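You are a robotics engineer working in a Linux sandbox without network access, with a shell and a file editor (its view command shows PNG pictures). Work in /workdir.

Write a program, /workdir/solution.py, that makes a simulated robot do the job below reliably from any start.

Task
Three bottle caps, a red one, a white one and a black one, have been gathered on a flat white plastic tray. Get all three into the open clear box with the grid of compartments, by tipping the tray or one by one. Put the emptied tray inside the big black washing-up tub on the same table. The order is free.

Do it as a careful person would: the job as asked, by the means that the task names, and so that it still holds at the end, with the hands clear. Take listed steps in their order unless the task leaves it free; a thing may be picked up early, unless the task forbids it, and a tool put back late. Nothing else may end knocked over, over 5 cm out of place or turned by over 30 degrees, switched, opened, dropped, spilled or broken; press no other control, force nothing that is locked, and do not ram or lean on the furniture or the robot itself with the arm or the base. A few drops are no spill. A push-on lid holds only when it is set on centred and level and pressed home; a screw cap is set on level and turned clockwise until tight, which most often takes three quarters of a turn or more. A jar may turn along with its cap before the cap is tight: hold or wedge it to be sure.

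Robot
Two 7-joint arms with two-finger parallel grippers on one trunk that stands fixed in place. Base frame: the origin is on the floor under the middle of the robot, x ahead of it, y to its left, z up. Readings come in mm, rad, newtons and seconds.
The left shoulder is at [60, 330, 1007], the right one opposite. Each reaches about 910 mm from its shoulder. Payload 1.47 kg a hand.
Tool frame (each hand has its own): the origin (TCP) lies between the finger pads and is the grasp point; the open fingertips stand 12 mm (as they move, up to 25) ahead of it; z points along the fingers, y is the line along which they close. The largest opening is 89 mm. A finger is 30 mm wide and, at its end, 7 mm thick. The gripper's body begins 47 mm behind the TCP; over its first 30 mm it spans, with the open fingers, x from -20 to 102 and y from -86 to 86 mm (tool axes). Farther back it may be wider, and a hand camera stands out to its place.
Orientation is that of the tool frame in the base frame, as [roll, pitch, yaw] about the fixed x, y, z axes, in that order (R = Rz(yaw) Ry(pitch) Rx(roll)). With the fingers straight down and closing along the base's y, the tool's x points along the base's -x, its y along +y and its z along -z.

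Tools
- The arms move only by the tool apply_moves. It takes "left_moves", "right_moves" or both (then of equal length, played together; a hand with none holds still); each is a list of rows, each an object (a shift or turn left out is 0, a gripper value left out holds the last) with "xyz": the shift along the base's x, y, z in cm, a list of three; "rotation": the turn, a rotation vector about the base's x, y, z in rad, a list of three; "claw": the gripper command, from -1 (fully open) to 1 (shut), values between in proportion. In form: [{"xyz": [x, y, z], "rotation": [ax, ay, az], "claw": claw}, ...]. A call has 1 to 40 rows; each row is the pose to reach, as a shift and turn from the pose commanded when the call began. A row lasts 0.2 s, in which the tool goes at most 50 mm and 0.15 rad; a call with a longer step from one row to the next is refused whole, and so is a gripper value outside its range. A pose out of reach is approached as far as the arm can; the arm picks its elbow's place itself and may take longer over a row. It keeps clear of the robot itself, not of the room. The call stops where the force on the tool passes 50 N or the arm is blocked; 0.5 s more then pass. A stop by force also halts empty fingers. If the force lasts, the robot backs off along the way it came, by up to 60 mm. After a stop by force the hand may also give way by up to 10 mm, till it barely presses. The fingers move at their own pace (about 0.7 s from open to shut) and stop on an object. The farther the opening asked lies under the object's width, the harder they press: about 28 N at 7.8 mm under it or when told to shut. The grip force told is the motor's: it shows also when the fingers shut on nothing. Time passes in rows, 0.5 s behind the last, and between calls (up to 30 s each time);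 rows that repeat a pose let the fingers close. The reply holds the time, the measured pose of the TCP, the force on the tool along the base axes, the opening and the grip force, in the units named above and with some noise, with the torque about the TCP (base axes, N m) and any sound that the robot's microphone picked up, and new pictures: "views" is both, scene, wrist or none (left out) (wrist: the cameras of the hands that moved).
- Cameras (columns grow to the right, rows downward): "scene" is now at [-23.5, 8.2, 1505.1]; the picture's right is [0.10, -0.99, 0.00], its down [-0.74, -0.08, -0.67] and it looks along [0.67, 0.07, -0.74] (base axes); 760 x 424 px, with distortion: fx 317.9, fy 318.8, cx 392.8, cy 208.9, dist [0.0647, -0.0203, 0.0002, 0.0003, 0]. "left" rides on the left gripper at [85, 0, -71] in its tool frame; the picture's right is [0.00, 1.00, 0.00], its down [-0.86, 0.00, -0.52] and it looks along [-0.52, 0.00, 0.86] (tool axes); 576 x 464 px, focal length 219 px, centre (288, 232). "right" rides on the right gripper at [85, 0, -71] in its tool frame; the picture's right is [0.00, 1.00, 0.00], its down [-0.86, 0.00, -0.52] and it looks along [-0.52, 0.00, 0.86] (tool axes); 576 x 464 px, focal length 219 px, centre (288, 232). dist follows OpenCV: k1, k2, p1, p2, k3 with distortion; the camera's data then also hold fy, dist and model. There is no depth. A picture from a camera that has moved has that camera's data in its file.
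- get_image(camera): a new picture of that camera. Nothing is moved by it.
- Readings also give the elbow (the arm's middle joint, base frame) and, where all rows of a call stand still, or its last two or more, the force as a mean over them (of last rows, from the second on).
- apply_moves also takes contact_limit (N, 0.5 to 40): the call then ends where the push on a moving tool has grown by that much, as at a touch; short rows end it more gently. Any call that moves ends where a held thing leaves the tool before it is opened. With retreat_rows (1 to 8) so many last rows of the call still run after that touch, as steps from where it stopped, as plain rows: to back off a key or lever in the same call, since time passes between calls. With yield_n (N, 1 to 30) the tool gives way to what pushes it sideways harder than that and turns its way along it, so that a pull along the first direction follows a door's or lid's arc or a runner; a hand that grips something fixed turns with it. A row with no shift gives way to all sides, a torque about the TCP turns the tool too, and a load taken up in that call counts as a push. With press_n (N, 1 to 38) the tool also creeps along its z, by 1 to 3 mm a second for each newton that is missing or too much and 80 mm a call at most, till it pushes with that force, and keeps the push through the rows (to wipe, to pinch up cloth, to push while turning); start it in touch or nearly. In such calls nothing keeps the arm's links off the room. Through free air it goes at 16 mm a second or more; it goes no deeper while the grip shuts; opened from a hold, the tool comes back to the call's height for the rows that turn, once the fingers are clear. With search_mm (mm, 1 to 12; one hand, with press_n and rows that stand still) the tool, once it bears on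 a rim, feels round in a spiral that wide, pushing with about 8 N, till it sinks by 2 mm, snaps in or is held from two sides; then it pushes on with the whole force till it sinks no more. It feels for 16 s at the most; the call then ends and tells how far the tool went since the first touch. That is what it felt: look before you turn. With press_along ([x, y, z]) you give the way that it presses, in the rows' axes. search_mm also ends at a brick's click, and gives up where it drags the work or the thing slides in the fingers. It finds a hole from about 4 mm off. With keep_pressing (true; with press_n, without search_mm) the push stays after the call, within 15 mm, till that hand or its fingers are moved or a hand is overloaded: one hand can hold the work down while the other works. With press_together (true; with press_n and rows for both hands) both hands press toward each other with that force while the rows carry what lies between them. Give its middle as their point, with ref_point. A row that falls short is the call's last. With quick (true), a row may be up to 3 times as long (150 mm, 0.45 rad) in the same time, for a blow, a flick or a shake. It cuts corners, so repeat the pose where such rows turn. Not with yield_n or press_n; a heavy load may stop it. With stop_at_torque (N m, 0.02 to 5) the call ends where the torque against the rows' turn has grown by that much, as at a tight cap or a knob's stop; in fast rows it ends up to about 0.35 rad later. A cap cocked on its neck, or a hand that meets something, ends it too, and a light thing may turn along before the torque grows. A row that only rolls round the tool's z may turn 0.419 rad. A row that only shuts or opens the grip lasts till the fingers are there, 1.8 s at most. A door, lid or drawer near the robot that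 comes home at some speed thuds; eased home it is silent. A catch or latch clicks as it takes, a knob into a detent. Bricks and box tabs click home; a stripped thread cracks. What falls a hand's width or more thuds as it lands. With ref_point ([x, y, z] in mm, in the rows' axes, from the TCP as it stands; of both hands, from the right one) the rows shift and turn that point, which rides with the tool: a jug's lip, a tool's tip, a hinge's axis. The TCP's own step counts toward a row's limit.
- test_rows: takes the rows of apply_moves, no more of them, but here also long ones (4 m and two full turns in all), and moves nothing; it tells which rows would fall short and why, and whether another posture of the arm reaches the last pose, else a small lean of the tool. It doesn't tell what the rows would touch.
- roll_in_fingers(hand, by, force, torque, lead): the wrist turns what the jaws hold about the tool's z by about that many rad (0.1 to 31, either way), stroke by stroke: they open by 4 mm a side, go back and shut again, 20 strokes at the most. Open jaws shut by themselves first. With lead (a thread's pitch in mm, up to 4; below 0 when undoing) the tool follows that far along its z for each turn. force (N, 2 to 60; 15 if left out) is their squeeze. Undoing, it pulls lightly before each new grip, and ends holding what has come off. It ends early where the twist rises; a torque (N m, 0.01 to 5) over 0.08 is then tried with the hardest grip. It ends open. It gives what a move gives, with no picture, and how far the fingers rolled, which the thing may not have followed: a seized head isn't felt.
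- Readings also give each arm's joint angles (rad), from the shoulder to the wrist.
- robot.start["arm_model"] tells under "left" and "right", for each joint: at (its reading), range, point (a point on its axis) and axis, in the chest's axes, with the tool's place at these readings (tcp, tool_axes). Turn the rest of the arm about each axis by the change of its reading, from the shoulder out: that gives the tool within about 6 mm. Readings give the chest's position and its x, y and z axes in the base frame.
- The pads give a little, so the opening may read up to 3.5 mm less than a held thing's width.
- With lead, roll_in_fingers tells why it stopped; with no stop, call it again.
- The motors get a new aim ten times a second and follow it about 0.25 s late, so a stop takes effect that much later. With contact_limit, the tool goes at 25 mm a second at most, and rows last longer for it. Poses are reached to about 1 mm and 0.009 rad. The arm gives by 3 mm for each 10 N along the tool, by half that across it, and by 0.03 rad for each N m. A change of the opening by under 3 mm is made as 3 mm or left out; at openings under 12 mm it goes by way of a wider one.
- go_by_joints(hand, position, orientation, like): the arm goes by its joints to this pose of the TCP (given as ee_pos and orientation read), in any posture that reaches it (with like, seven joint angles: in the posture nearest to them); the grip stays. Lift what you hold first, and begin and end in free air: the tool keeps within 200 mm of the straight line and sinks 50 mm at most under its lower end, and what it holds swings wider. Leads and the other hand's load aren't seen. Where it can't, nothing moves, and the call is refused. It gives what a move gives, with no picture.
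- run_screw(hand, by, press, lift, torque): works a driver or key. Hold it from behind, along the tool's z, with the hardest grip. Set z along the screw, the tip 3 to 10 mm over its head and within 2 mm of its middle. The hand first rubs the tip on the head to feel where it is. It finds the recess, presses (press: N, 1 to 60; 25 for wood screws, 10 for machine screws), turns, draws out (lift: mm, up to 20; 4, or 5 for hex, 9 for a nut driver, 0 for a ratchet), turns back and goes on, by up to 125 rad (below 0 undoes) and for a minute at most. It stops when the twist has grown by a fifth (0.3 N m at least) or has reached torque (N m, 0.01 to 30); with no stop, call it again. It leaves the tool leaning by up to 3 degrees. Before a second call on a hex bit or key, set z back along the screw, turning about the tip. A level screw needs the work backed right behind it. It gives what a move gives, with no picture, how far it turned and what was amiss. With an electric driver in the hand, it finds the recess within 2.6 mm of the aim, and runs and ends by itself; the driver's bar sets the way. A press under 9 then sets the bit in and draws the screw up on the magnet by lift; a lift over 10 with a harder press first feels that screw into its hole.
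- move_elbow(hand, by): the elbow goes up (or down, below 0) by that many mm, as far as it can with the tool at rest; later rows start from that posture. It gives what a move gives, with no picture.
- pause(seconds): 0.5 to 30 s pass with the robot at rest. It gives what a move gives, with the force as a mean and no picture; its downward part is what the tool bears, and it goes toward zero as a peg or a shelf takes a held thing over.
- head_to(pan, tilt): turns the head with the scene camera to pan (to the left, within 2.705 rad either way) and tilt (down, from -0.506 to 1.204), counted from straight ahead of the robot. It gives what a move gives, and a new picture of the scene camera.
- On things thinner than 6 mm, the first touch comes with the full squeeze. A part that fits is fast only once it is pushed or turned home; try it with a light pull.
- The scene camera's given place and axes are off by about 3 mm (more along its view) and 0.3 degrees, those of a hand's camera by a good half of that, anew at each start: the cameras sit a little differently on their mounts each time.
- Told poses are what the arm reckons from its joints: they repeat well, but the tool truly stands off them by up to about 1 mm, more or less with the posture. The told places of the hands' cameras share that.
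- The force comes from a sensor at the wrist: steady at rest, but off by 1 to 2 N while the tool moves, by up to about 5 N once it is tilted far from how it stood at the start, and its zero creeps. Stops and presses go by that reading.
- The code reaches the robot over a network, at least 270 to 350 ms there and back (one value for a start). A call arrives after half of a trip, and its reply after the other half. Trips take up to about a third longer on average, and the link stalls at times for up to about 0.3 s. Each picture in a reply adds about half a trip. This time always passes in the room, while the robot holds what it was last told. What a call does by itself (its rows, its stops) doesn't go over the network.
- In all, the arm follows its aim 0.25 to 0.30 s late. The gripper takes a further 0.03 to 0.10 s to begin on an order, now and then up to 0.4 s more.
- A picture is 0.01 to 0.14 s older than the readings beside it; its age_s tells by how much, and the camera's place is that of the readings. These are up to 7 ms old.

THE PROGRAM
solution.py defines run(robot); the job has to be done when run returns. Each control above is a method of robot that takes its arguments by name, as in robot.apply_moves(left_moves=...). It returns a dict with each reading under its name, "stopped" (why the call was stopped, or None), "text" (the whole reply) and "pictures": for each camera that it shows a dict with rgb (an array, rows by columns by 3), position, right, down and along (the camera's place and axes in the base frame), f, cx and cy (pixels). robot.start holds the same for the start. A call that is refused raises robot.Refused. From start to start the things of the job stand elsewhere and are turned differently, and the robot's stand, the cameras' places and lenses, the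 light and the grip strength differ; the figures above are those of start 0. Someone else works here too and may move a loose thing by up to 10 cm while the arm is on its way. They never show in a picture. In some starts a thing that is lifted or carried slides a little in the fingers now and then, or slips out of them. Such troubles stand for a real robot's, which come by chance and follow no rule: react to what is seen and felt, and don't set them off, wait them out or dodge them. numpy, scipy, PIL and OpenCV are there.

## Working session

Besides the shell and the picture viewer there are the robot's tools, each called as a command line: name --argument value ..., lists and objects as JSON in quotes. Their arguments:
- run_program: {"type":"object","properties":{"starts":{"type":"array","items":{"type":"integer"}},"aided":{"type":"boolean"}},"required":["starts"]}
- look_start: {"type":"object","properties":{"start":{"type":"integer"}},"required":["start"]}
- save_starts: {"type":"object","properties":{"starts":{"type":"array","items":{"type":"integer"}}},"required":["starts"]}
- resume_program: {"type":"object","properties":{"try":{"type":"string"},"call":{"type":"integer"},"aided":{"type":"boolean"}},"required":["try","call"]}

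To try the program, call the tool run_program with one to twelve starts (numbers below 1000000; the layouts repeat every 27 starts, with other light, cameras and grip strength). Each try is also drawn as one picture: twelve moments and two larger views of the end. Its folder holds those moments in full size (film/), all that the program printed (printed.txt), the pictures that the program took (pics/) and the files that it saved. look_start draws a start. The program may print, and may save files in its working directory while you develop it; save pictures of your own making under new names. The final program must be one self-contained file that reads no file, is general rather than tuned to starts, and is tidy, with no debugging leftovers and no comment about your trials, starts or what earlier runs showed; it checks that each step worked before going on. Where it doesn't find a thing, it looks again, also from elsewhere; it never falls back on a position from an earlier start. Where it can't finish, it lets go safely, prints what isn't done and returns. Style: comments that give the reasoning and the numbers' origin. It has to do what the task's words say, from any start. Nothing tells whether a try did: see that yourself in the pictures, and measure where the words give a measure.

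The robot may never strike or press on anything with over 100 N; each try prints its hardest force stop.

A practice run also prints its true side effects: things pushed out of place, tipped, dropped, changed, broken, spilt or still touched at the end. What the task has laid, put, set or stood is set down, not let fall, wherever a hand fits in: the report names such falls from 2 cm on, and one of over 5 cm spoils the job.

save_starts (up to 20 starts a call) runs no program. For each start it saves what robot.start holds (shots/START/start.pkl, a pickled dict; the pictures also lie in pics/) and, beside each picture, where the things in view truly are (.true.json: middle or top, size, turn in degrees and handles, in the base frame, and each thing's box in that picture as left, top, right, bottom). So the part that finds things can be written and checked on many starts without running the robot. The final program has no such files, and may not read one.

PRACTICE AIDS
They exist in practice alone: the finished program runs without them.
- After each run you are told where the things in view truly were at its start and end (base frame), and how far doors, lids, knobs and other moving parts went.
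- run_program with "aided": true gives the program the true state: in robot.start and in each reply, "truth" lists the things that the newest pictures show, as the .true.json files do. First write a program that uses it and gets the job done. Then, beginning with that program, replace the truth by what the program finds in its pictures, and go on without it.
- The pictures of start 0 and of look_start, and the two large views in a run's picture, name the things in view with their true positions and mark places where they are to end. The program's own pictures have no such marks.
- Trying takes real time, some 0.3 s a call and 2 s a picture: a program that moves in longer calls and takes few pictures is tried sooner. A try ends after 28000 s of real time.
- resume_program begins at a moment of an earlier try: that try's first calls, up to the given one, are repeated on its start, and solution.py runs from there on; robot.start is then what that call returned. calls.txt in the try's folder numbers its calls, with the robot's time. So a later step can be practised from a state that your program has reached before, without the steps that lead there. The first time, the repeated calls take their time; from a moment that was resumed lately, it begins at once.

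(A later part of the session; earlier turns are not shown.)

View /workdir/pics/m0.png

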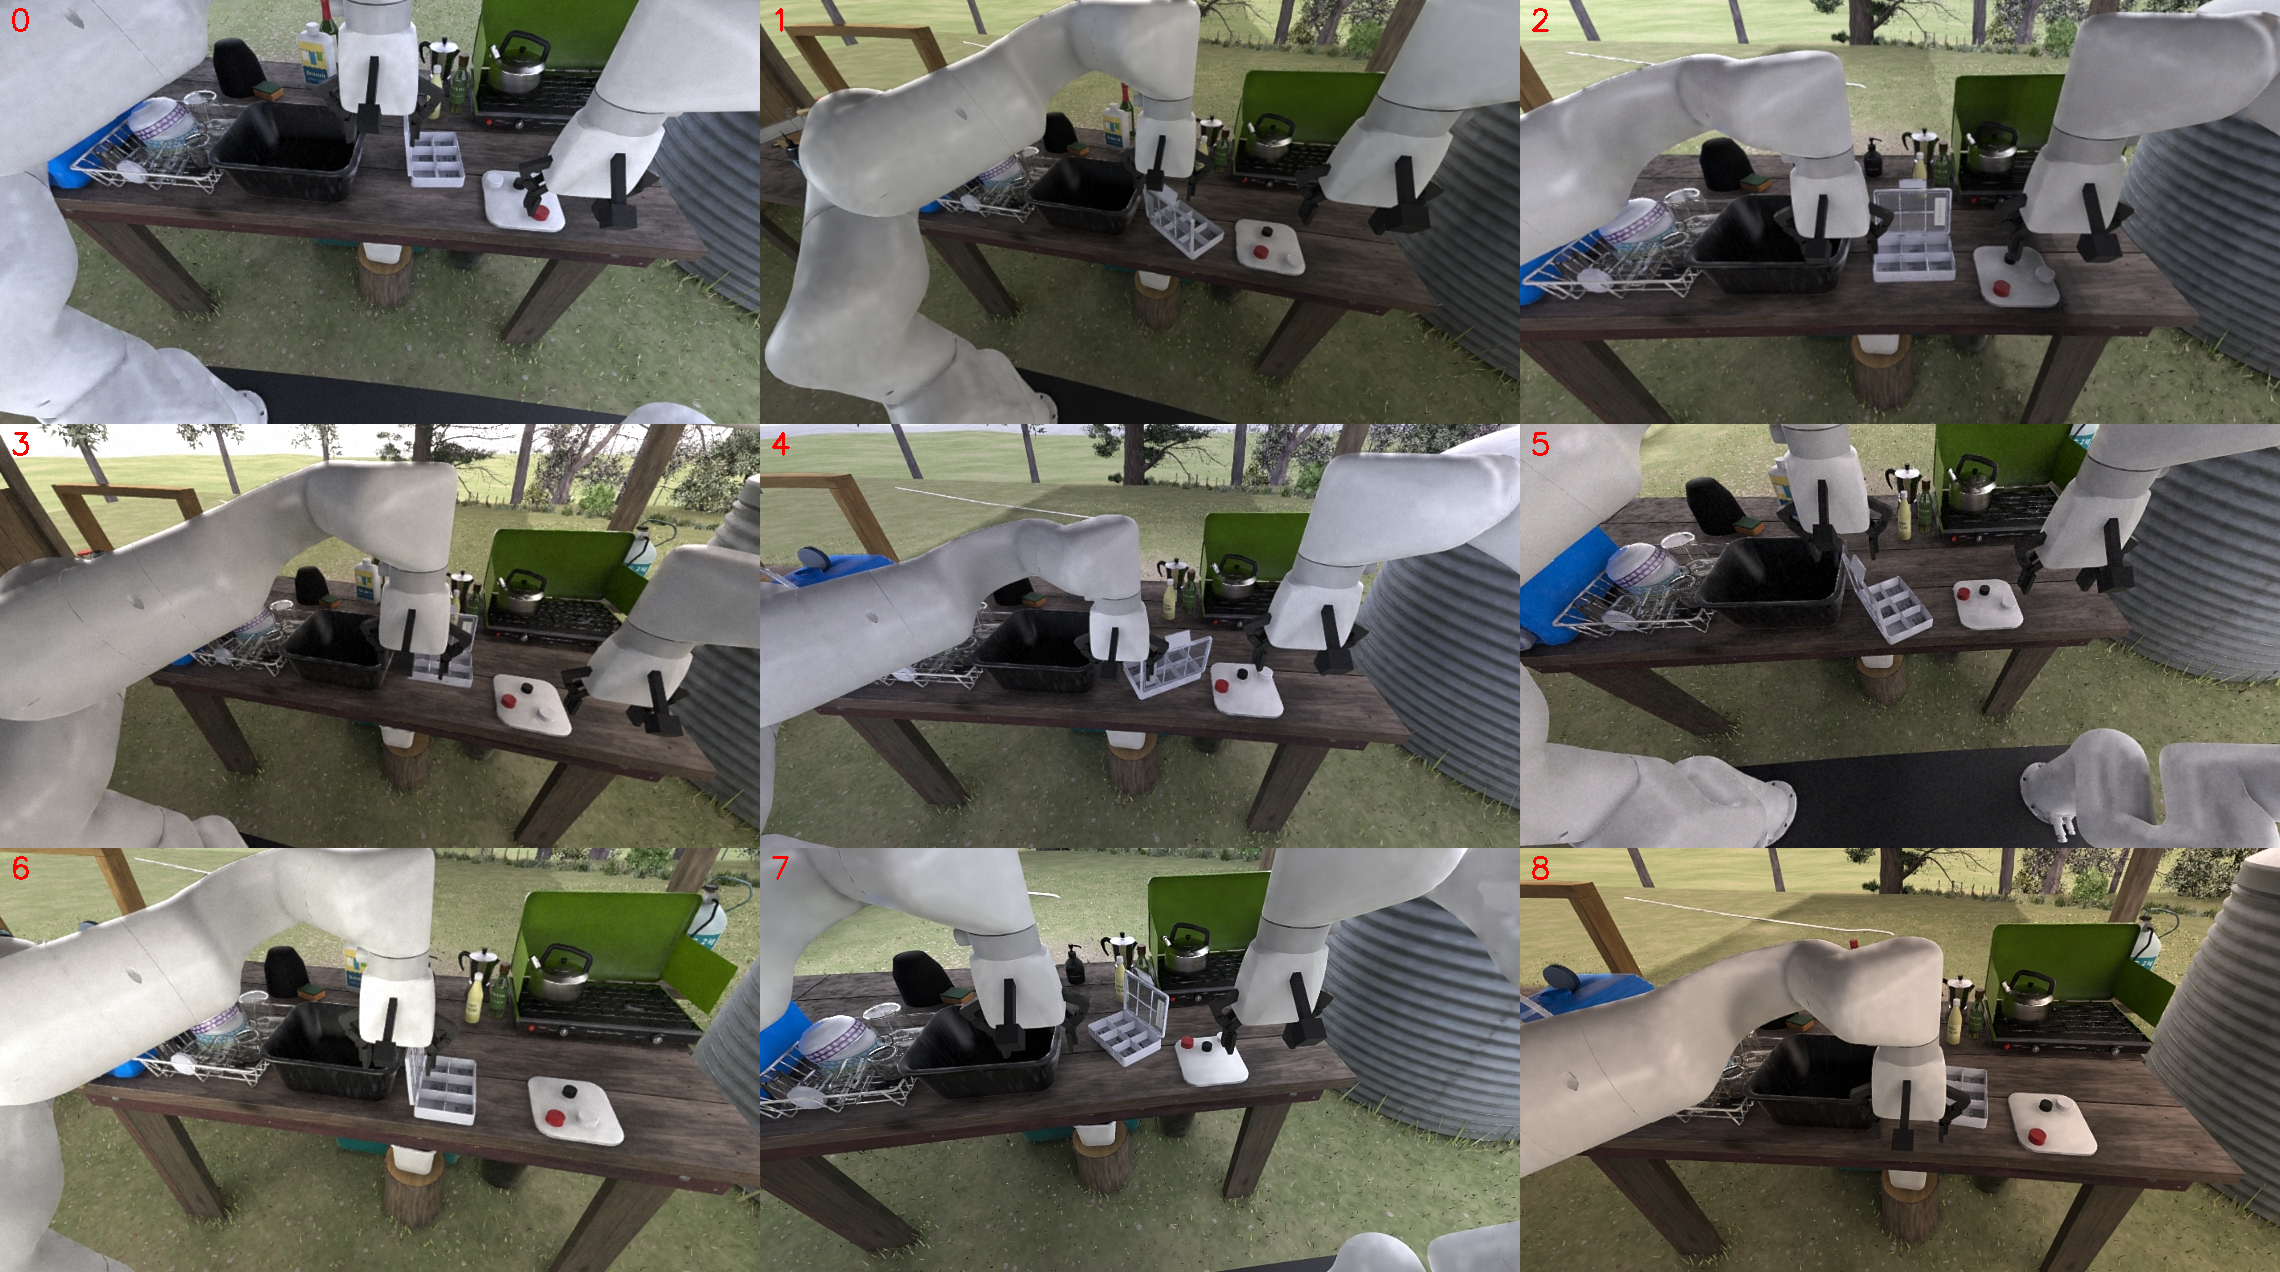

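View /workdir/pics/m1.png

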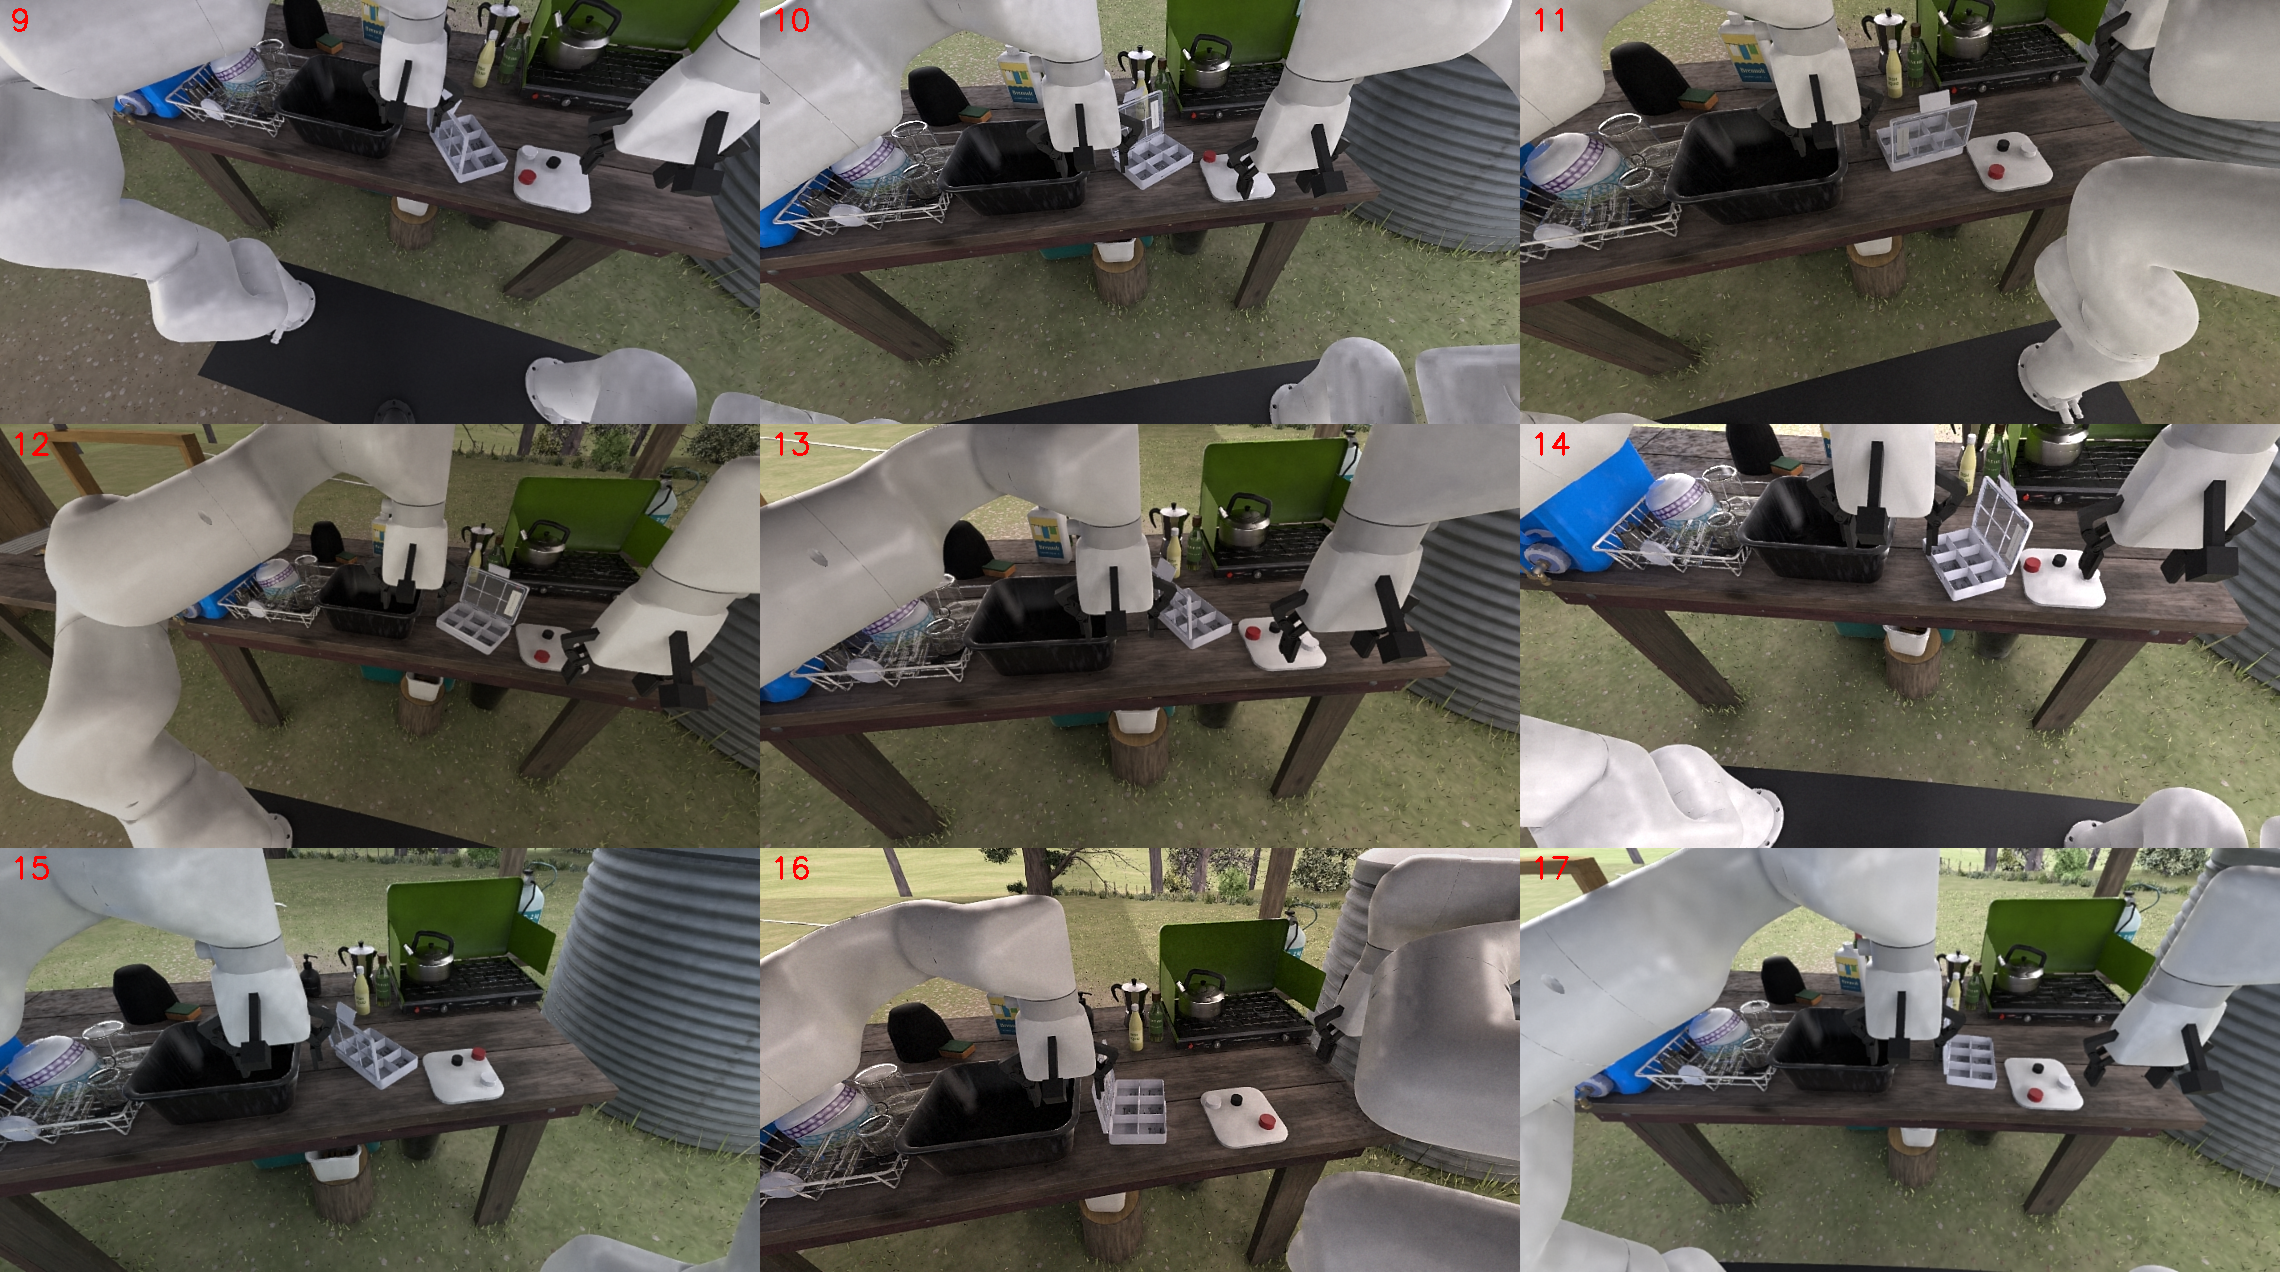

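```bash
cd /workdir; mkdir -p dev; cat > dev/base.py <<'E'
import numpy as np, cv2, pickle
from scipy.spatial.transform import Rotation as Rot
def RPY(o): return Rot.from_euler('xyz',o).as_matrix()
def rv(R): return Rot.from_matrix(R).as_rotvec()
def Rv(v): return Rot.from_rotvec(v).as_matrix()
DOWN=np.diag([-1.,1,-1])
def Rz(a): return Rv([0,0,a])
def Ry(a): return Rv([0,a,0])
def Rx(a): return Rv([a,0,0])
class B:
    def __init__(s,robot):
        s.r=robot; s.last=robot.start; s.n=0
    def pose(s,h): return np.array(s.last[h+'_ee_pos']),RPY(s.last[h+'_orientation'])
    def rows(s,h,p,R=None,claw=None,step=40,astep=.12):
        p0,R0=s.pose(h); R=R0 if R is None else R
        d=np.array(p)-p0; w=rv(R@R0.T)
        n=int(max(1,np.ceil(np.linalg.norm(d)/step),np.ceil(np.linalg.norm(w)/astep)))
        rows=[dict(xyz=list(d*(i+1)/n/10),rotation=list(w*(i+1)/n)) for i in range(n)]
        if claw is not None:
            for r in rows:r['claw']=claw
        return rows
    def go(s,h,p,R=None,claw=None,step=40,**k):
        rows=s.rows(h,p,R,claw,step)
        s.last=s.r.apply_moves(**{h+'_moves':rows},**k)
        print(h,'->',np.round(p),s.last[h+'_ee_pos'],s.last['stopped'],s.last[h+'_joint angles'],s.last[h+'_wrist_force'],s.last[h+'_width'])
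        return s.last
    def snap(s,cam,name):
        r=s.r.get_image(camera=cam)
        pickle.dump(r,open(name+'.pkl','wb'))
        cv2.imwrite(name+'.png',r['pictures'][cam]['rgb'][:,:,::-1])
        return r
E
cat dev/base.py > solution.py; cat >> solution.py <<'E'
def run(robot):
    b=B(robot)
    print([a for a in dir(robot) if not a.startswith('_')])
    b.go('left',[330,480,1250],DOWN)
    print(b.last['text'])
    b.go('right',[330,-520,1250],DOWN)
    r=robot.head_to(pan=0.0,tilt=0.75); print(r['text'], r.keys())
    r=b.snap('scene','a_scene'); print(r['text'],r.keys())
    b.go('right',[560,-270,1080],Ry(0.15)@DOWN)
    b.snap('right','a_tray')
    b.go('right',[600,-270,960],DOWN)
    b.snap('right','a_tray2')
    b.go('right',[380,-270,1000],DOWN)
    b.go('right',[380,-270,900],DOWN)
    b.snap('right','a_tray3')
    b.go('right',[380,-270,1150],DOWN)
    b.go('right',[660,-90,1120],DOWN)
    b.snap('right','a_box')
    b.go('right',[700,-100,1020],Ry(-0.15)@DOWN)
    b.snap('right','a_box2')
    b.go('right',[500,-300,1150],DOWN)
    b.go('left',[620,337,1200],DOWN)
    b.snap('left','a_tub')
    b.go('left',[450,100,1250],DOWN)
    rows=b.rows('left',[900,0,1000],DOWN)
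    r=robot.test_rows(left_moves=rows); print(r)
E
```

```text
(no output)
```

run_program --starts '[0]' --aided true

```text
start 0: the program ran to its end; ended at 37 s after 21 calls; force stops 0; side effects: none; picture: runs/003_start0/film.png
truly, at the start (base frame, mm): bottle lid middle [547.0, -302.0, 902.0], turned 88.0 degrees; screw box middle [740.0, -40.0, 899.0], turned 6.0 degrees; small lid middle [659.0, -204.0, 900.0], turned 162.0 degrees; bottle cap middle [650.0, -270.0, 902.0], turned -90.0 degrees; box lid middle [610.0, -270.0, 886.0], turned -90.0 degrees; wash tub top [658.0, 337.0, 884.0], turned -91.0 degrees; screw box latch middle [731.0, 51.0, 1085.0], turned to 62.0 degrees (shut 0.0, open 100.0); screw box lid middle [731.0, 50.0, 991.0], turned to 96.0 degrees (shut 0.0, open 100.0)
truly, at the end (base frame, mm): bottle lid middle [587.0, -236.0, 902.0], turned 86.0 degrees; screw box middle [740.0, -40.0, 899.0], turned 6.0 degrees; small lid middle [659.0, -204.0, 900.0], turned 162.0 degrees; bottle cap middle [650.0, -270.0, 902.0], turned -90.0 degrees; box lid middle [610.0, -270.0, 886.0], turned -90.0 degrees; wash tub top [658.0, 337.0, 884.0], turned -91.0 degrees; screw box latch middle [731.0, 51.0, 1085.0], turned to 62.0 degrees (shut 0.0, open 100.0); screw box lid middle [731.0, 50.0, 991.0], turned to 96.0 degrees (shut 0.0, open 100.0); wood screw middle [747.0, -84.0, 887.0], turned 110.0 degrees; wood screw middle [746.0, -96.0, 887.0], turned 71.0 degrees; washing-up tub middle [658.0, 337.0, 947.0], turned -91.0 degrees
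truly, parts that move: screw box latch turns from 0 (shut) to 100 (open) degrees: 62 at the start, 62 to 62 on the way, 62 at the end; screw box lid turns from 0 (shut) to 100 (open) degrees: 96 at the start, 96 to 96 on the way, 96 at the end; left stove knob turns from 0 (shut) to 160 (open) degrees: 0 at the start, 0 to 0 on the way, 0 at the end; igniter button slides from 0 (shut) to 5 (open) mm: -0 at the start, -0 to -0 on the way, -0 at the end; right stove knob turns from 0 (shut) to 160 (open) degrees: 0 at the start, 0 to 0 on the way, 0 at the end
joint 1 at its end (1 is at the shoulder); short by 16.0 mm and 0.0 rad; no clear posture reaches the last pose from here)', 'truth': [{'name': 'bottle lid', 'centre': [587.0, -236.0, 902.0], 'size': [42.0, 42.0, 20.0], 'yaw': 86.0, 'tilt': 0, 'foot_top_z': [892.0, 912.0]}, {'name': 'screw box', 'centre': [740.0, -40.0, 899.0], 'size': [215.0, 149.0, 38.0], 'yaw': 6.0, 'tilt': 0, 'foot_top_z': [880.0, 918.0]}, {'name': 'small lid', 'centre': [659.0, -204.0, 900.0], 'size': [46.0, 46.0, 16.0], 'yaw': 162.0, 'tilt': 0, 'foot_top_z': [892.0, 908.0]}, {'name': 'bottle cap', 'centre': [650.0, -270.0, 902.0], 'size': [32.0, 32.0, 20.0], 'yaw': -90.0, 'tilt': 0, 'foot_top_z': [892.0, 912.0]}, {'name': 'box lid', 'centre': [610.0, -270.0, 886.0], 'size': [184.0, 204.0, 12.0], 'yaw': -90.0, 'tilt': 0, 'foot_top_z': [880.0, 892.0]}, {'name': 'wash tub', 'top': [658.0, 337.0, 884.0], 'size': [292.0, 229.0], 'yaw': -91.0}, {'name': 'screw box latch', 'centre': [731.0, 51.0, 1085.0], 'handles': [[732.0, 46.0, 1097.0]], 'moves': 'turns', 'axis': [-1.0, -0.1, 0.0], 'pivot': [731.0, 56.0, 1067.0], 'now': 62.0, 'shut_open': [0.0, 100.0]}, {'name': 'wood screw', 'centre': [670.0, -104.0, 887.0], 'size': [10.0, 10.0, 31.0], 'yaw': 72.0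, 'tilt': 83, 'foot_top_z': [879.0, 895.0]}, {'name': 'wood screw', 'centre': [677.0, -89.0, 887.0], 'size': [10.0, 10.0, 31.0], 'yaw': 117.0, 'tilt': 83, 'foot_top_z': [879.0, 895.0]}, {'name': 'screw box lid', 'centre': [731.0, 50.0, 991.0], 'handles': [[731.0, 55.0, 1063.0]], 'moves': 'turns', 'axis': [-1.0, -0.1, 0.0], 'pivot': [733.0, 35.0, 918.0], 'now': 96.0, 'shut_open': [0.0, 100.0]}, {'name': 'wood screw', 'centre': [668.0, -75.0, 887.0], 'size': [10.0, 10.0, 31.0], 'yaw': 75.0, 'tilt': 83, 'foot_top_z': [879.0, 895.0]}, {'name': 'wood screw', 'centre': [747.0, -84.0, 887.0], 'size': [10.0, 10.0, 31.0], 'yaw': 110.0, 'tilt': 83, 'foot_top_z': [879.0, 895.0]}, {'name': 'wood screw', 'centre': [746.0, -96.0, 887.0], 'size': [10.0, 10.0, 31.0], 'yaw': 71.0, 'tilt': 83, 'foot_top_z': [879.0, 895.0]}, {'name': 'wood screw', 'centre': [740.0, -54.0, 887.0], 'size': [10.0, 10.0, 31.0], 'yaw': 117.0, 'tilt': 83, 'foot_top_z': [879.0, 895.0]}, {'name': 'wood screw', 'centre': [742.0, -68.0, 887.0], 'size': [10.0, 10.0, 31.0], 'yaw': 76.0, 'tilt': 83, 'foot_top_z': [879.0, 895.0]}, {'name': 'washing-up tub', 'centre': [658.0, 337.0, 947.0], 'size': [360.0, 297.0, 135.0], 'yaw': -91.0, 'tilt': 0, 'foot_top_z': [880.0, 1015.0]}], 'pictures': {}}
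```

```bash
cd /workdir; ls runs/003_start0 runs/003_start0/film runs/003_start0/pics; cut -c1-900 runs/003_start0/printed.txt; cat runs/003_start0/calls.txt | cut -c1-150
```

```text
runs/003_start0:
a_box.pkl
a_box.png
a_box2.pkl
a_box2.png
a_scene.pkl
a_scene.png
a_tray.pkl
a_tray.png
a_tray2.pkl
a_tray2.png
a_tray3.pkl
a_tray3.png
a_tub.pkl
a_tub.png
calls.txt
film
film.png
pics
printed.txt
solution.py

runs/003_start0/film:
00_0s.png
01_6s.png
02_6s.png
03_7s.png
04_8s.png
05_14s.png
06_14s.png
07_21s.png
08_27s.png
09_33s.png
10_33s.png
11_37s.png

runs/003_start0/pics:
000_left.json
000_left.png
000_right.json
000_right.png
000_scene.json
000_scene.png
004_scene.json
004_scene.png
005_scene.json
005_scene.png
007_right.json
007_right.png
010_right.json
010_right.png
013_right.json
013_right.png
017_right.json
017_right.png
020_right.json
020_right.png
024_left.json
024_left.png
['Refused', 'start']
left -> [ 330  480 1250] [330.5, 480.2, 1249.8] None [0.983, -0.709, -0.698, 1.518, -0.515, 2.136, -3.023] [0.3, -0.6, 0.0] 88.8
t: 3.0
left_ee_pos: [330.5, 480.2, 1249.8]
left_orientation: [-3.138, 0.0, 3.14]
left_wrist_force: [0.3, -0.6, 0.0]
left_ft_torque: [0.07, 0.01, 0.01]
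left_width: 88.8
left_grasp_force: 0.0
left_joint angles: [0.983, -0.709, -0.698, 1.518, -0.515, 2.136, -3.023]
left_elbow: [-0.8, 482.1, 1256.2]
right_ee_pos: [329.1, -211.9, 1149.1]
right_orientation: [-3.14, 0.002, -3.138]
right_wrist_force: [-0.3, 0.0, 0.1]
right_ft_torque: [-0.01, -0.05, 0.0]
right_width: 88.8
right_grasp_force: 0.2
right_joint angles: [1.194, -0.681, -0.461, 2.019, -0.29, 1.742, -2.37]
right_elbow: [27.1, -476.1, 1263.9]
left joints allow a turn about the tool's z of: [0.698, -6.283]
chest position: [0.1, -0.0, 1007.1]
chest axes: [[1.0, 0.0, -0.0001], [0.0, 1.0, 0.0002], [0.0001, -0.0002, 1.0]]
head pan, tilt: [0.105, 0.834]
right -> [ 330 -520 1250] [329.6, -519.7, 1249.9] None [1.33, -0.916, -0.688, 1.414, -0.78, 2.346, -2.885] [0.1, 0.3, 0.2] 88.8
t: 7.0
left_ee_pos: [330.1, 480.1, 1249.8]
left_orientation: [-3.142, 0.0, -3.142]
left_wrist_force: [0.1, 0.0, 0.2]
left_ft_torque: [0.0, 0.0, 0.0]
left_width: 88.8
left_grasp_force: 0.0
left_joint angles: [0.979, -0.707, -0.696, 1.52, -0.515, 2.136, -3.023]
left_elbow: [-1.0, 480.9, 1255.9]
right_ee_pos: [329.6, -519.3, 1249.7]
right_orientation: [-3.14, 0.0, -3.138]
right_wrist_force: [-0.2, -0.3, 0.0]
right_ft_torque: [0.04, -0.04, 0.0]
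right_width: 88.8
right_grasp_force: 0.1
right_joint angles: [1.33, -0.915, -0.688, 1.417, -0.782, 2.346, -2.885]
right_elbow: [43.0, -539.0, 1218.1]
chest position: [0.0, 0.2, 1007.1]
chest axes: [[1.0, 0.0, 0.0], [0.0, 1.0, 0.0], [0.0, 0.0, 1.0]]
head pan, tilt: [0.002, 0.75] dict_keys(['stopped', 'text', 't', 'left_ee_pos', 'left_orientation', 'left_wrist_force', 'left_ft_torque', 'left_width', 'left_grasp_force', 'left_joint angles', 'left_elbow', 'right_ee_pos', 'right_orientation', 'right_wrist_force', 'right_ft_torque', 'right_width', 'right_grasp_force', 'right_joint angles', 'right_elbow', 'chest position', 'chest axes', 'head pan, tilt', 'truth', 'pictures'])
taken dict_keys(['stopped', 'text', 'taken', 'truth', 'pictures'])
right -> [ 560 -270 1080] [560.5, -270.6, 1080.5] None [2.293, -0.778, -1.532, 1.344, -0.709, 1.887, -2.529] [-0.1, 0.2, 0.3] 88.8
right -> [ 600 -270  960] [600.7, -270.1, 959.9] None [2.183, -0.906, -1.59, 1.677, -0.909, 1.491, -2.454] [0.2, 0.1, 0.2] 88.8
right -> [ 380 -270 1000] [379.8, -269.5, 999.4] None [1.492, -1.038, -0.897, 2.367, -0.742, 1.583, -2.234] [0.1, 0.1, 0.2] 88.8
right -> [ 380 -270  900] [379.5, -270.4, 900.0] None [1.477, -1.044, -1.119, 2.56, -0.922, 1.358, -2.192] [0.0, -0.1, 0.0] 88.8
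right -> [ 380 -270 1150] [380.3, -269.1, 1150.8] None [1.566, -0.852, -0.737, 1.906, -0.559, 1.885, -2.304] [-0.2, 0.0, 0.0] 88.8
right -> [ 660  -90 1120] [621.7, -114.7, 1122.6] None [3.053, -0.909, -1.632, 0.691, -1.073, 2.028, -2.447] [-0.2, -0.1, 0.1] 88.8
right -> [ 700 -100 1020] [699.6, -100.3, 1019.9] None [2.958, -1.061, -1.677, 0.916, -1.203, 1.688, -2.398] [-0.1, 0.5, -0.2] 88.8
right -> [ 500 -300 1150] [501.0, -299.0, 1150.2] None [1.997, -0.899, -1.054, 1.538, -0.84, 1.984, -2.398] [-0.3, 0.0, -0.1] 88.8
left -> [ 620  337 1200] [610.5, 340.1, 1201.8] None [2.88, -0.747, -1.965, 0.38, -0.881, 2.194, -2.967] [0.3, -0.1, -0.4] 88.8
left -> [ 450  100 1250] [450.0, 101.8, 1249.3] None [2.712, -0.469, -1.543, 0.995, -0.55, 2.093, -2.264] [0.4, 0.5, 0.1] 88.8
{'stopped': None, 'text': 'left hand would fall short: row 3, 4, 5, 6, 7, 8, 9, 10, 11, 12, 13, 14 (row 3: joint 1 at its end (1 is at the shoulder); short by 16.0 mm and 0.0 rad; no clear posture reaches the last pose from here)', 'left hand would fall short': 'row 3, 4, 5, 6, 7, 8, 9, 10, 11, 12, 13, 14 (row 3: joint 1 at its end (1 is at the shoulder); short by 16.0 mm and 0.0 rad; no clear posture reaches the last pose from here)', 'truth': [{'name': 'bottle lid', 'centre': [587.0, -236.0, 902.0], 'size': [42.0, 42.0, 20.0], 'yaw': 86.0, 'tilt': 0, 'foot_top_z': [892.0, 912.0]}, {'name': 'screw box', 'centre': [740.0, -40.0, 899.0], 'size': [215.0, 149.0, 38.0], 'yaw': 6.0, 'tilt': 0, 'foot_top_z': [880.0, 918.0]}, {'name': 'small lid', 'centre': [659.0, -204.0, 900.0], 'size': [46.0, 46.0, 16.0], 'yaw': 162.0, 'tilt': 0, 'foot_top_z': [892.0, 908.0]}, {'name': 'bottle cap', 'centre'
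1 3.0 s apply_moves
2 5.6 s apply_moves
3 7.0 s head_to
4 7.5 s get_image
5 11.4 s apply_moves
6 11.7 s get_image
7 14.3 s apply_moves
8 14.7 s get_image
9 16.9 s apply_moves
10 18.4 s apply_moves
11 18.8 s get_image
12 21.3 s apply_moves
13 24.7 s apply_moves
14 25.0 s get_image
15 27.0 s apply_moves
16 27.4 s get_image
17 30.8 s apply_moves
18 33.5 s apply_moves
19 33.8 s get_image
20 36.5 s apply_moves
21 36.9 s test_rows
```

View /workdir/runs/003_start0/film.png

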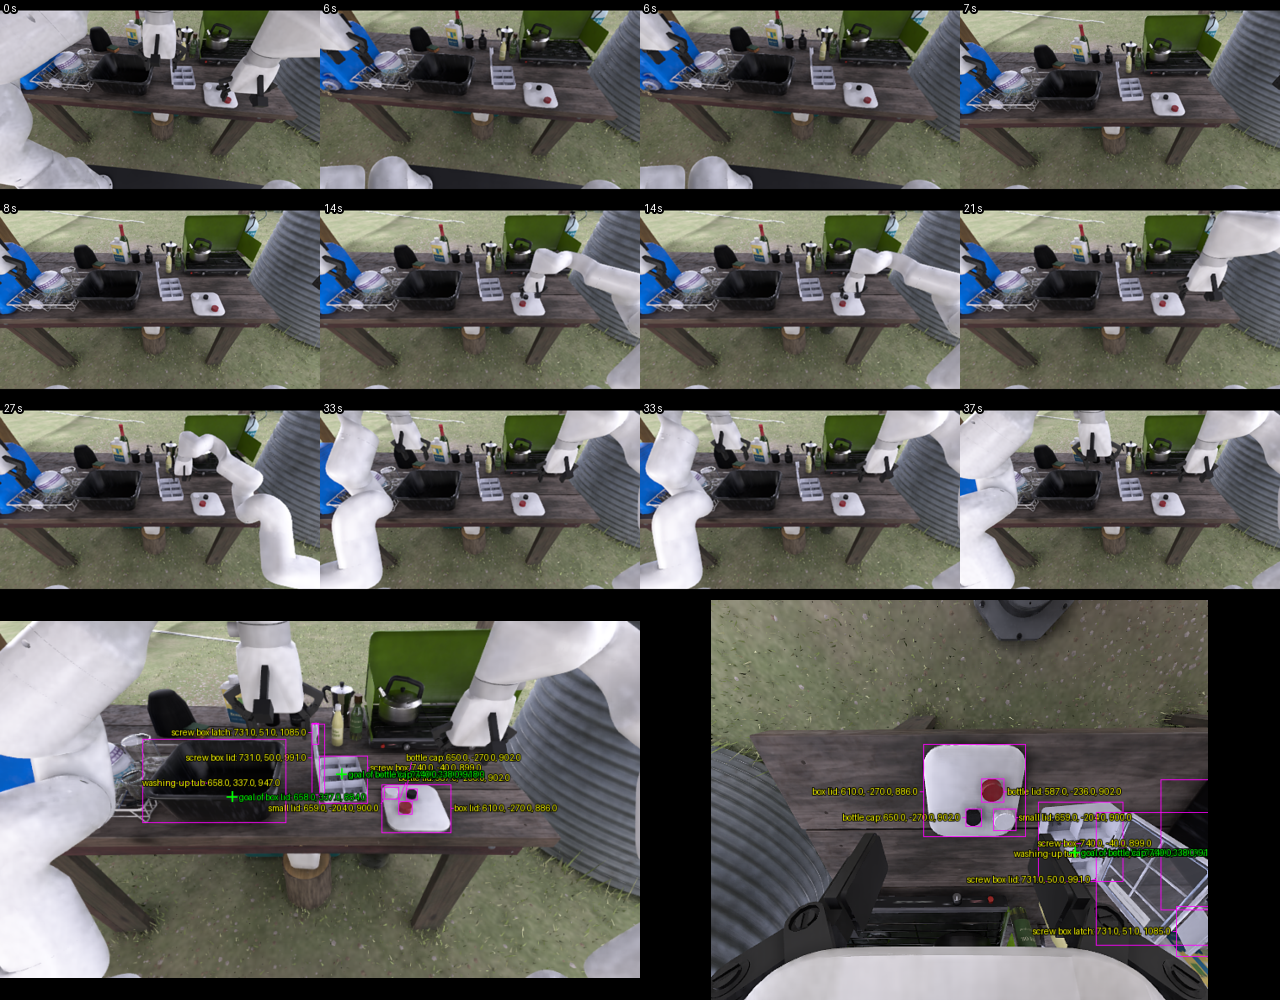

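```bash
cd /workdir/runs/003_start0; python3 -c "
import cv2,numpy as np
I=[cv2.imread(n+'.png') for n in ['a_tray','a_tray2','a_tray3','a_box','a_box2','a_tub']]
cv2.imwrite('/workdir/pics/v.png',np.vstack([np.hstack(I[:3]),np.hstack(I[3:])]))
a=cv2.imread('a_scene.png')[60:300,120:680]
cv2.imwrite('/workdir/pics/v2.png',cv2.resize(a,None,fx=2.5,fy=2.5,interpolation=cv2.INTER_CUBIC))
"
```

```text
(no output)
```

View /workdir/pics/v.png

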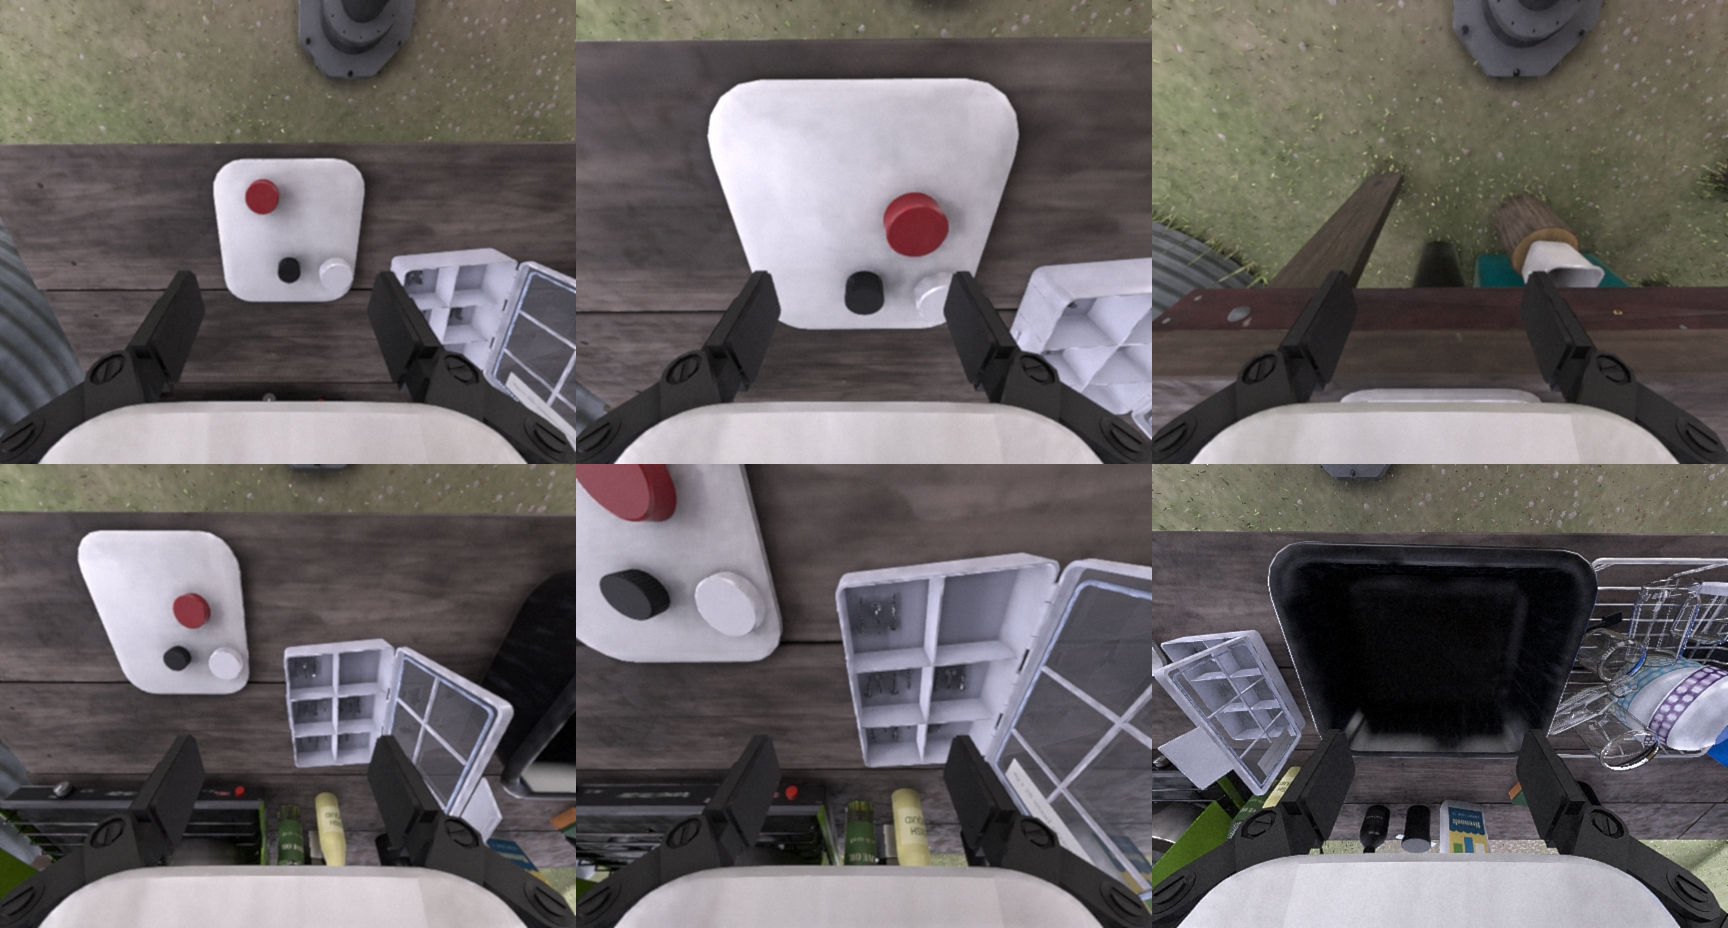

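View /workdir/pics/v2.png

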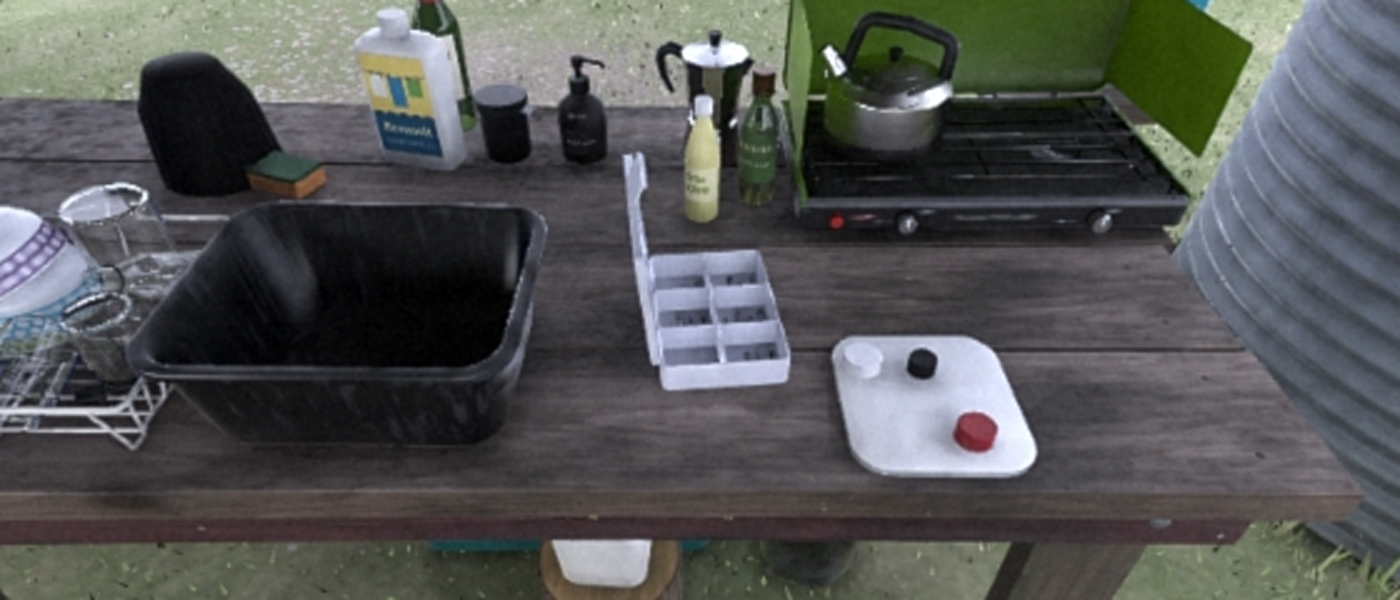

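```bash
cd /workdir; cat > dev/kin.py <<'E'
def axis_rot(a,t):
    K=np.array([[0,-a[2],a[1]],[a[2],0,-a[0]],[-a[1],a[0],0]])
    return np.eye(3)+np.sin(t)*K+(1-np.cos(t))*K@K
class Arm:
    def __init__(s,start,h):
        m=start['arm_model'][h]; c=np.array(start['chest position'])
        s.q0=np.array(m['at']); s.lim=np.array(m['range']); s.P=np.array(m['point'])+c
        s.A=np.array(m['axis']); s.A/=np.linalg.norm(s.A,axis=1)[:,None]
        s.tcp=np.array(m['tcp'])+c; s.R=Rot.from_matrix(np.array(m['tool_axes']).T).as_matrix()
    def fk(s,q):
        R=np.eye(3);t=np.zeros(3);P=[];A=[];F=[]
        for i in range(7):
            P.append(R@s.P[i]+t);A.append(R@s.A[i])
            r=axis_rot(s.A[i],q[i]-s.q0[i])
            t=t+R@(s.P[i]-r@s.P[i]);R=R@r;F.append((R,t))
        return R@s.tcp+t,R@s.R,np.array(P),np.array(A)
    def ik(s,p,R,q,it=60,rest=None):
        q=np.array(q,float)
        for k in range(it):
            x,Q,P,A=s.fk(q)
            e=np.r_[(p-x)/200,rv(R@Q.T)]
            J=np.vstack([np.cross(A,x-P).T/200,A.T])
            Ji=J.T@np.linalg.inv(J@J.T+1e-3*np.eye(6))
            dq=Ji@e
            if rest is not None and k<it-15: dq+=0.3*(np.eye(7)-Ji@J)@(rest-q)
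            q=np.clip(q+dq*min(1,.4/max(1e-9,abs(dq).max())),s.lim[:,0]+.03,s.lim[:,1]-.03)
            if np.abs(e).max()<1e-3 and (rest is None or k>it-15): return q,True
        return q,False
FWD=np.diag([1.,-1,-1])
E
cat dev/base.py dev/kin.py > /tmp/t.py; cat >> /tmp/t.py <<'E'
st=pickle.load(open('shots/0/start.pkl','rb'))
np.set_printoptions(precision=3,suppress=True)
for h in('left','right'):
    a=Arm(st,h); x,R,P,A=a.fk(np.zeros(7)); print(h,x,R,P.round(1),A.round(2),sep='\n')
    for p in ([300,480,1250],[330,330,1150]):
        p=np.array(p)*[1,1 if h=='left' else -1,1]
        print(a.ik(p,FWD,[0,-.3,0,1.2,0,1.5,0],rest=np.array([0,-.3,0,1.2,0,1.5,0])))
for s in range(27):
    st=pickle.load(open(f'shots/{s}/start.pkl','rb')); print(s,st['left_joint angles'],st['right_joint angles'])
E
python3 /tmp/t.py
```

```text
left
[ -40.989  330.234 1889.405]
[[-1. -0. -0.]
 [ 0. -1.  0.]
 [-0.  0.  1.]]
[[  60.   330.2 1007.1]
 [  60.   330.2 1007.1]
 [  60.   330.2 1300.1]
 [ 112.5  330.1 1300.1]
 [  35.   330.2 1642.6]
 [  35.   330.2 1642.6]
 [ -41.   330.2 1739.6]]
[[ 0.  0. -1.]
 [ 0.  1.  0.]
 [-0.  0. -1.]
 [ 0.  1.  0.]
 [-0.  0. -1.]
 [ 0.  1.  0.]
 [ 0. -0. -1.]]
(array([-0.083, -0.477, -0.272,  1.622, -0.135,  1.978, -0.38 ]), True)
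(array([ 0.   , -0.646,  0.   ,  2.078,  0.   ,  1.71 ,  0.   ]), True)
right
[ -40.986 -329.848 1889.473]
[[-1. -0.  0.]
 [ 0. -1.  0.]
 [ 0.  0.  1.]]
[[  60.  -329.8 1007.1]
 [  60.  -329.8 1007.1]
 [  60.  -329.8 1300.1]
 [ 112.5 -329.8 1300.1]
 [  35.  -329.8 1642.6]
 [  35.  -329.8 1642.6]
 [ -41.  -329.8 1739.7]]
[[ 0.  0.  1.]
 [ 0.  1.  0.]
 [ 0.  0.  1.]
 [ 0.  1. -0.]
 [ 0.  0.  1.]
 [ 0.  1. -0.]
 [ 0.  0.  1.]]
(array([-0.083, -0.477, -0.273,  1.622, -0.135,  1.978, -0.38 ]), True)
(array([-0.   , -0.646, -0.   ,  2.078, -0.   ,  1.71 , -0.   ]), True)
0 [0.588, -0.077, 0.08, 1.379, 0.005, 1.838, -2.473] [1.194, -0.681, -0.461, 2.019, -0.29, 1.744, -2.37]
1 [0.578, -0.115, 0.068, 1.428, 0.007, 1.827, -2.496] [1.223, -0.494, -0.464, 1.627, -0.232, 1.953, -2.423]
2 [1.018, -0.271, -0.328, 1.693, -0.087, 1.705, -2.452] [1.223, -0.522, -0.466, 1.724, -0.237, 1.883, -2.403]
3 [0.506, -0.22, 0.246, 1.496, 0.056, 1.859, -2.379] [1.307, -0.766, -0.658, 1.991, -0.449, 1.778, -2.443]
4 [0.833, -0.257, -0.168, 1.785, -0.042, 1.607, -2.477] [1.15, -0.454, -0.433, 1.681, -0.194, 1.873, -2.442]
5 [0.637, -0.147, -0.003, 1.466, 0.0, 1.82, -2.503] [1.134, -0.742, -0.396, 1.901, -0.281, 1.93, -2.407]
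6 [0.595, -0.143, 0.056, 1.529, 0.009, 1.756, -2.491] [-0.548, -0.258, -0.368, 1.815, -0.091, 1.569, 2.238]
7 [0.822, -0.225, -0.182, 1.548, -0.042, 1.813, -2.508] [1.239, -0.579, -0.461, 1.724, -0.264, 1.936, -2.393]
8 [0.75, -0.251, 0.084, 1.773, 0.021, 1.618, -2.309] [-0.777, -0.225, -0.209, 1.726, -0.045, 1.635, 2.157]
9 [0.777, -0.271, -0.131, 1.789, -0.037, 1.62, -2.492] [1.182, -0.705, -0.435, 1.944, -0.288, 1.845, -2.381]
10 [0.625, -0.026, 0.11, 1.438, 0.002, 1.73, -2.405] [1.131, -0.761, -0.401, 1.962, -0.286, 1.887, -2.402]
11 [0.627, -0.019, 0.127, 1.485, 0.003, 1.676, -2.388] [-1.419, -0.391, 0.71, 1.571, 0.264, 1.864, 2.471]
12 [0.494, -0.037, 0.188, 1.316, 0.007, 1.861, -2.457] [1.154, -0.757, -0.408, 1.944, -0.291, 1.899, -2.389]
13 [0.663, 0.026, 0.112, 1.386, -0.003, 1.73, -2.368] [1.162, -0.756, -0.396, 1.857, -0.291, 1.981, -2.395]
14 [0.745, -0.201, 0.054, 1.452, 0.012, 1.89, -2.34] [1.187, -0.653, -0.426, 1.801, -0.272, 1.936, -2.4]
15 [0.567, -0.127, 0.077, 1.47, 0.01, 1.799, -2.498] [-0.513, -0.208, -0.433, 1.602, -0.087, 1.728, 2.189]
16 [0.597, -0.087, 0.099, 1.515, 0.009, 1.714, -2.445] [-1.319, -0.506, 0.625, 1.669, 0.304, 1.881, 2.48]
17 [0.702, -0.122, 0.14, 1.4, 0.019, 1.864, -2.297] [1.105, -0.81, -0.52, 1.913, -0.396, 1.941, -2.564]
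18 [0.674, -0.009, 0.087, 1.473, 0.0, 1.677, -2.381] [-1.253, -0.613, 0.628, 1.714, 0.367, 1.922, 2.555]
19 [0.637, -0.051, 0.283, 1.447, 0.017, 1.742, -2.218] [-0.897, -0.194, -0.195, 1.62, -0.04, 1.71, 2.049]
20 [0.761, -0.168, -0.065, 1.749, -0.01, 1.56, -2.445] [1.29, -0.848, -0.628, 2.012, -0.475, 1.84, -2.435]
21 [0.73, -0.166, -0.093, 1.47, -0.016, 1.838, -2.508] [1.518, -0.869, -0.829, 1.902, -0.628, 1.854, -2.436]
22 [0.759, 0.052, 0.075, 1.573, -0.003, 1.517, -2.309] [-1.307, -0.545, 0.672, 1.7, 0.344, 1.868, 2.536]
23 [0.764, -0.18, 0.075, 1.527, 0.014, 1.794, -2.302] [1.211, -0.586, -0.459, 1.834, -0.258, 1.836, -2.389]
24 [0.592, -0.126, 0.035, 1.401, 0.005, 1.866, -2.513] [1.208, -0.595, -0.449, 1.789, -0.26, 1.89, -2.396]
25 [0.766, -0.22, -0.101, 1.749, -0.023, 1.613, -2.475] [1.227, -0.656, -0.428, 1.712, -0.286, 2.021, -2.389]
26 [0.677, -0.293, 0.126, 1.838, 0.037, 1.595, -2.342] [1.157, -0.714, -0.396, 1.817, -0.281, 1.986, -2.407]
```

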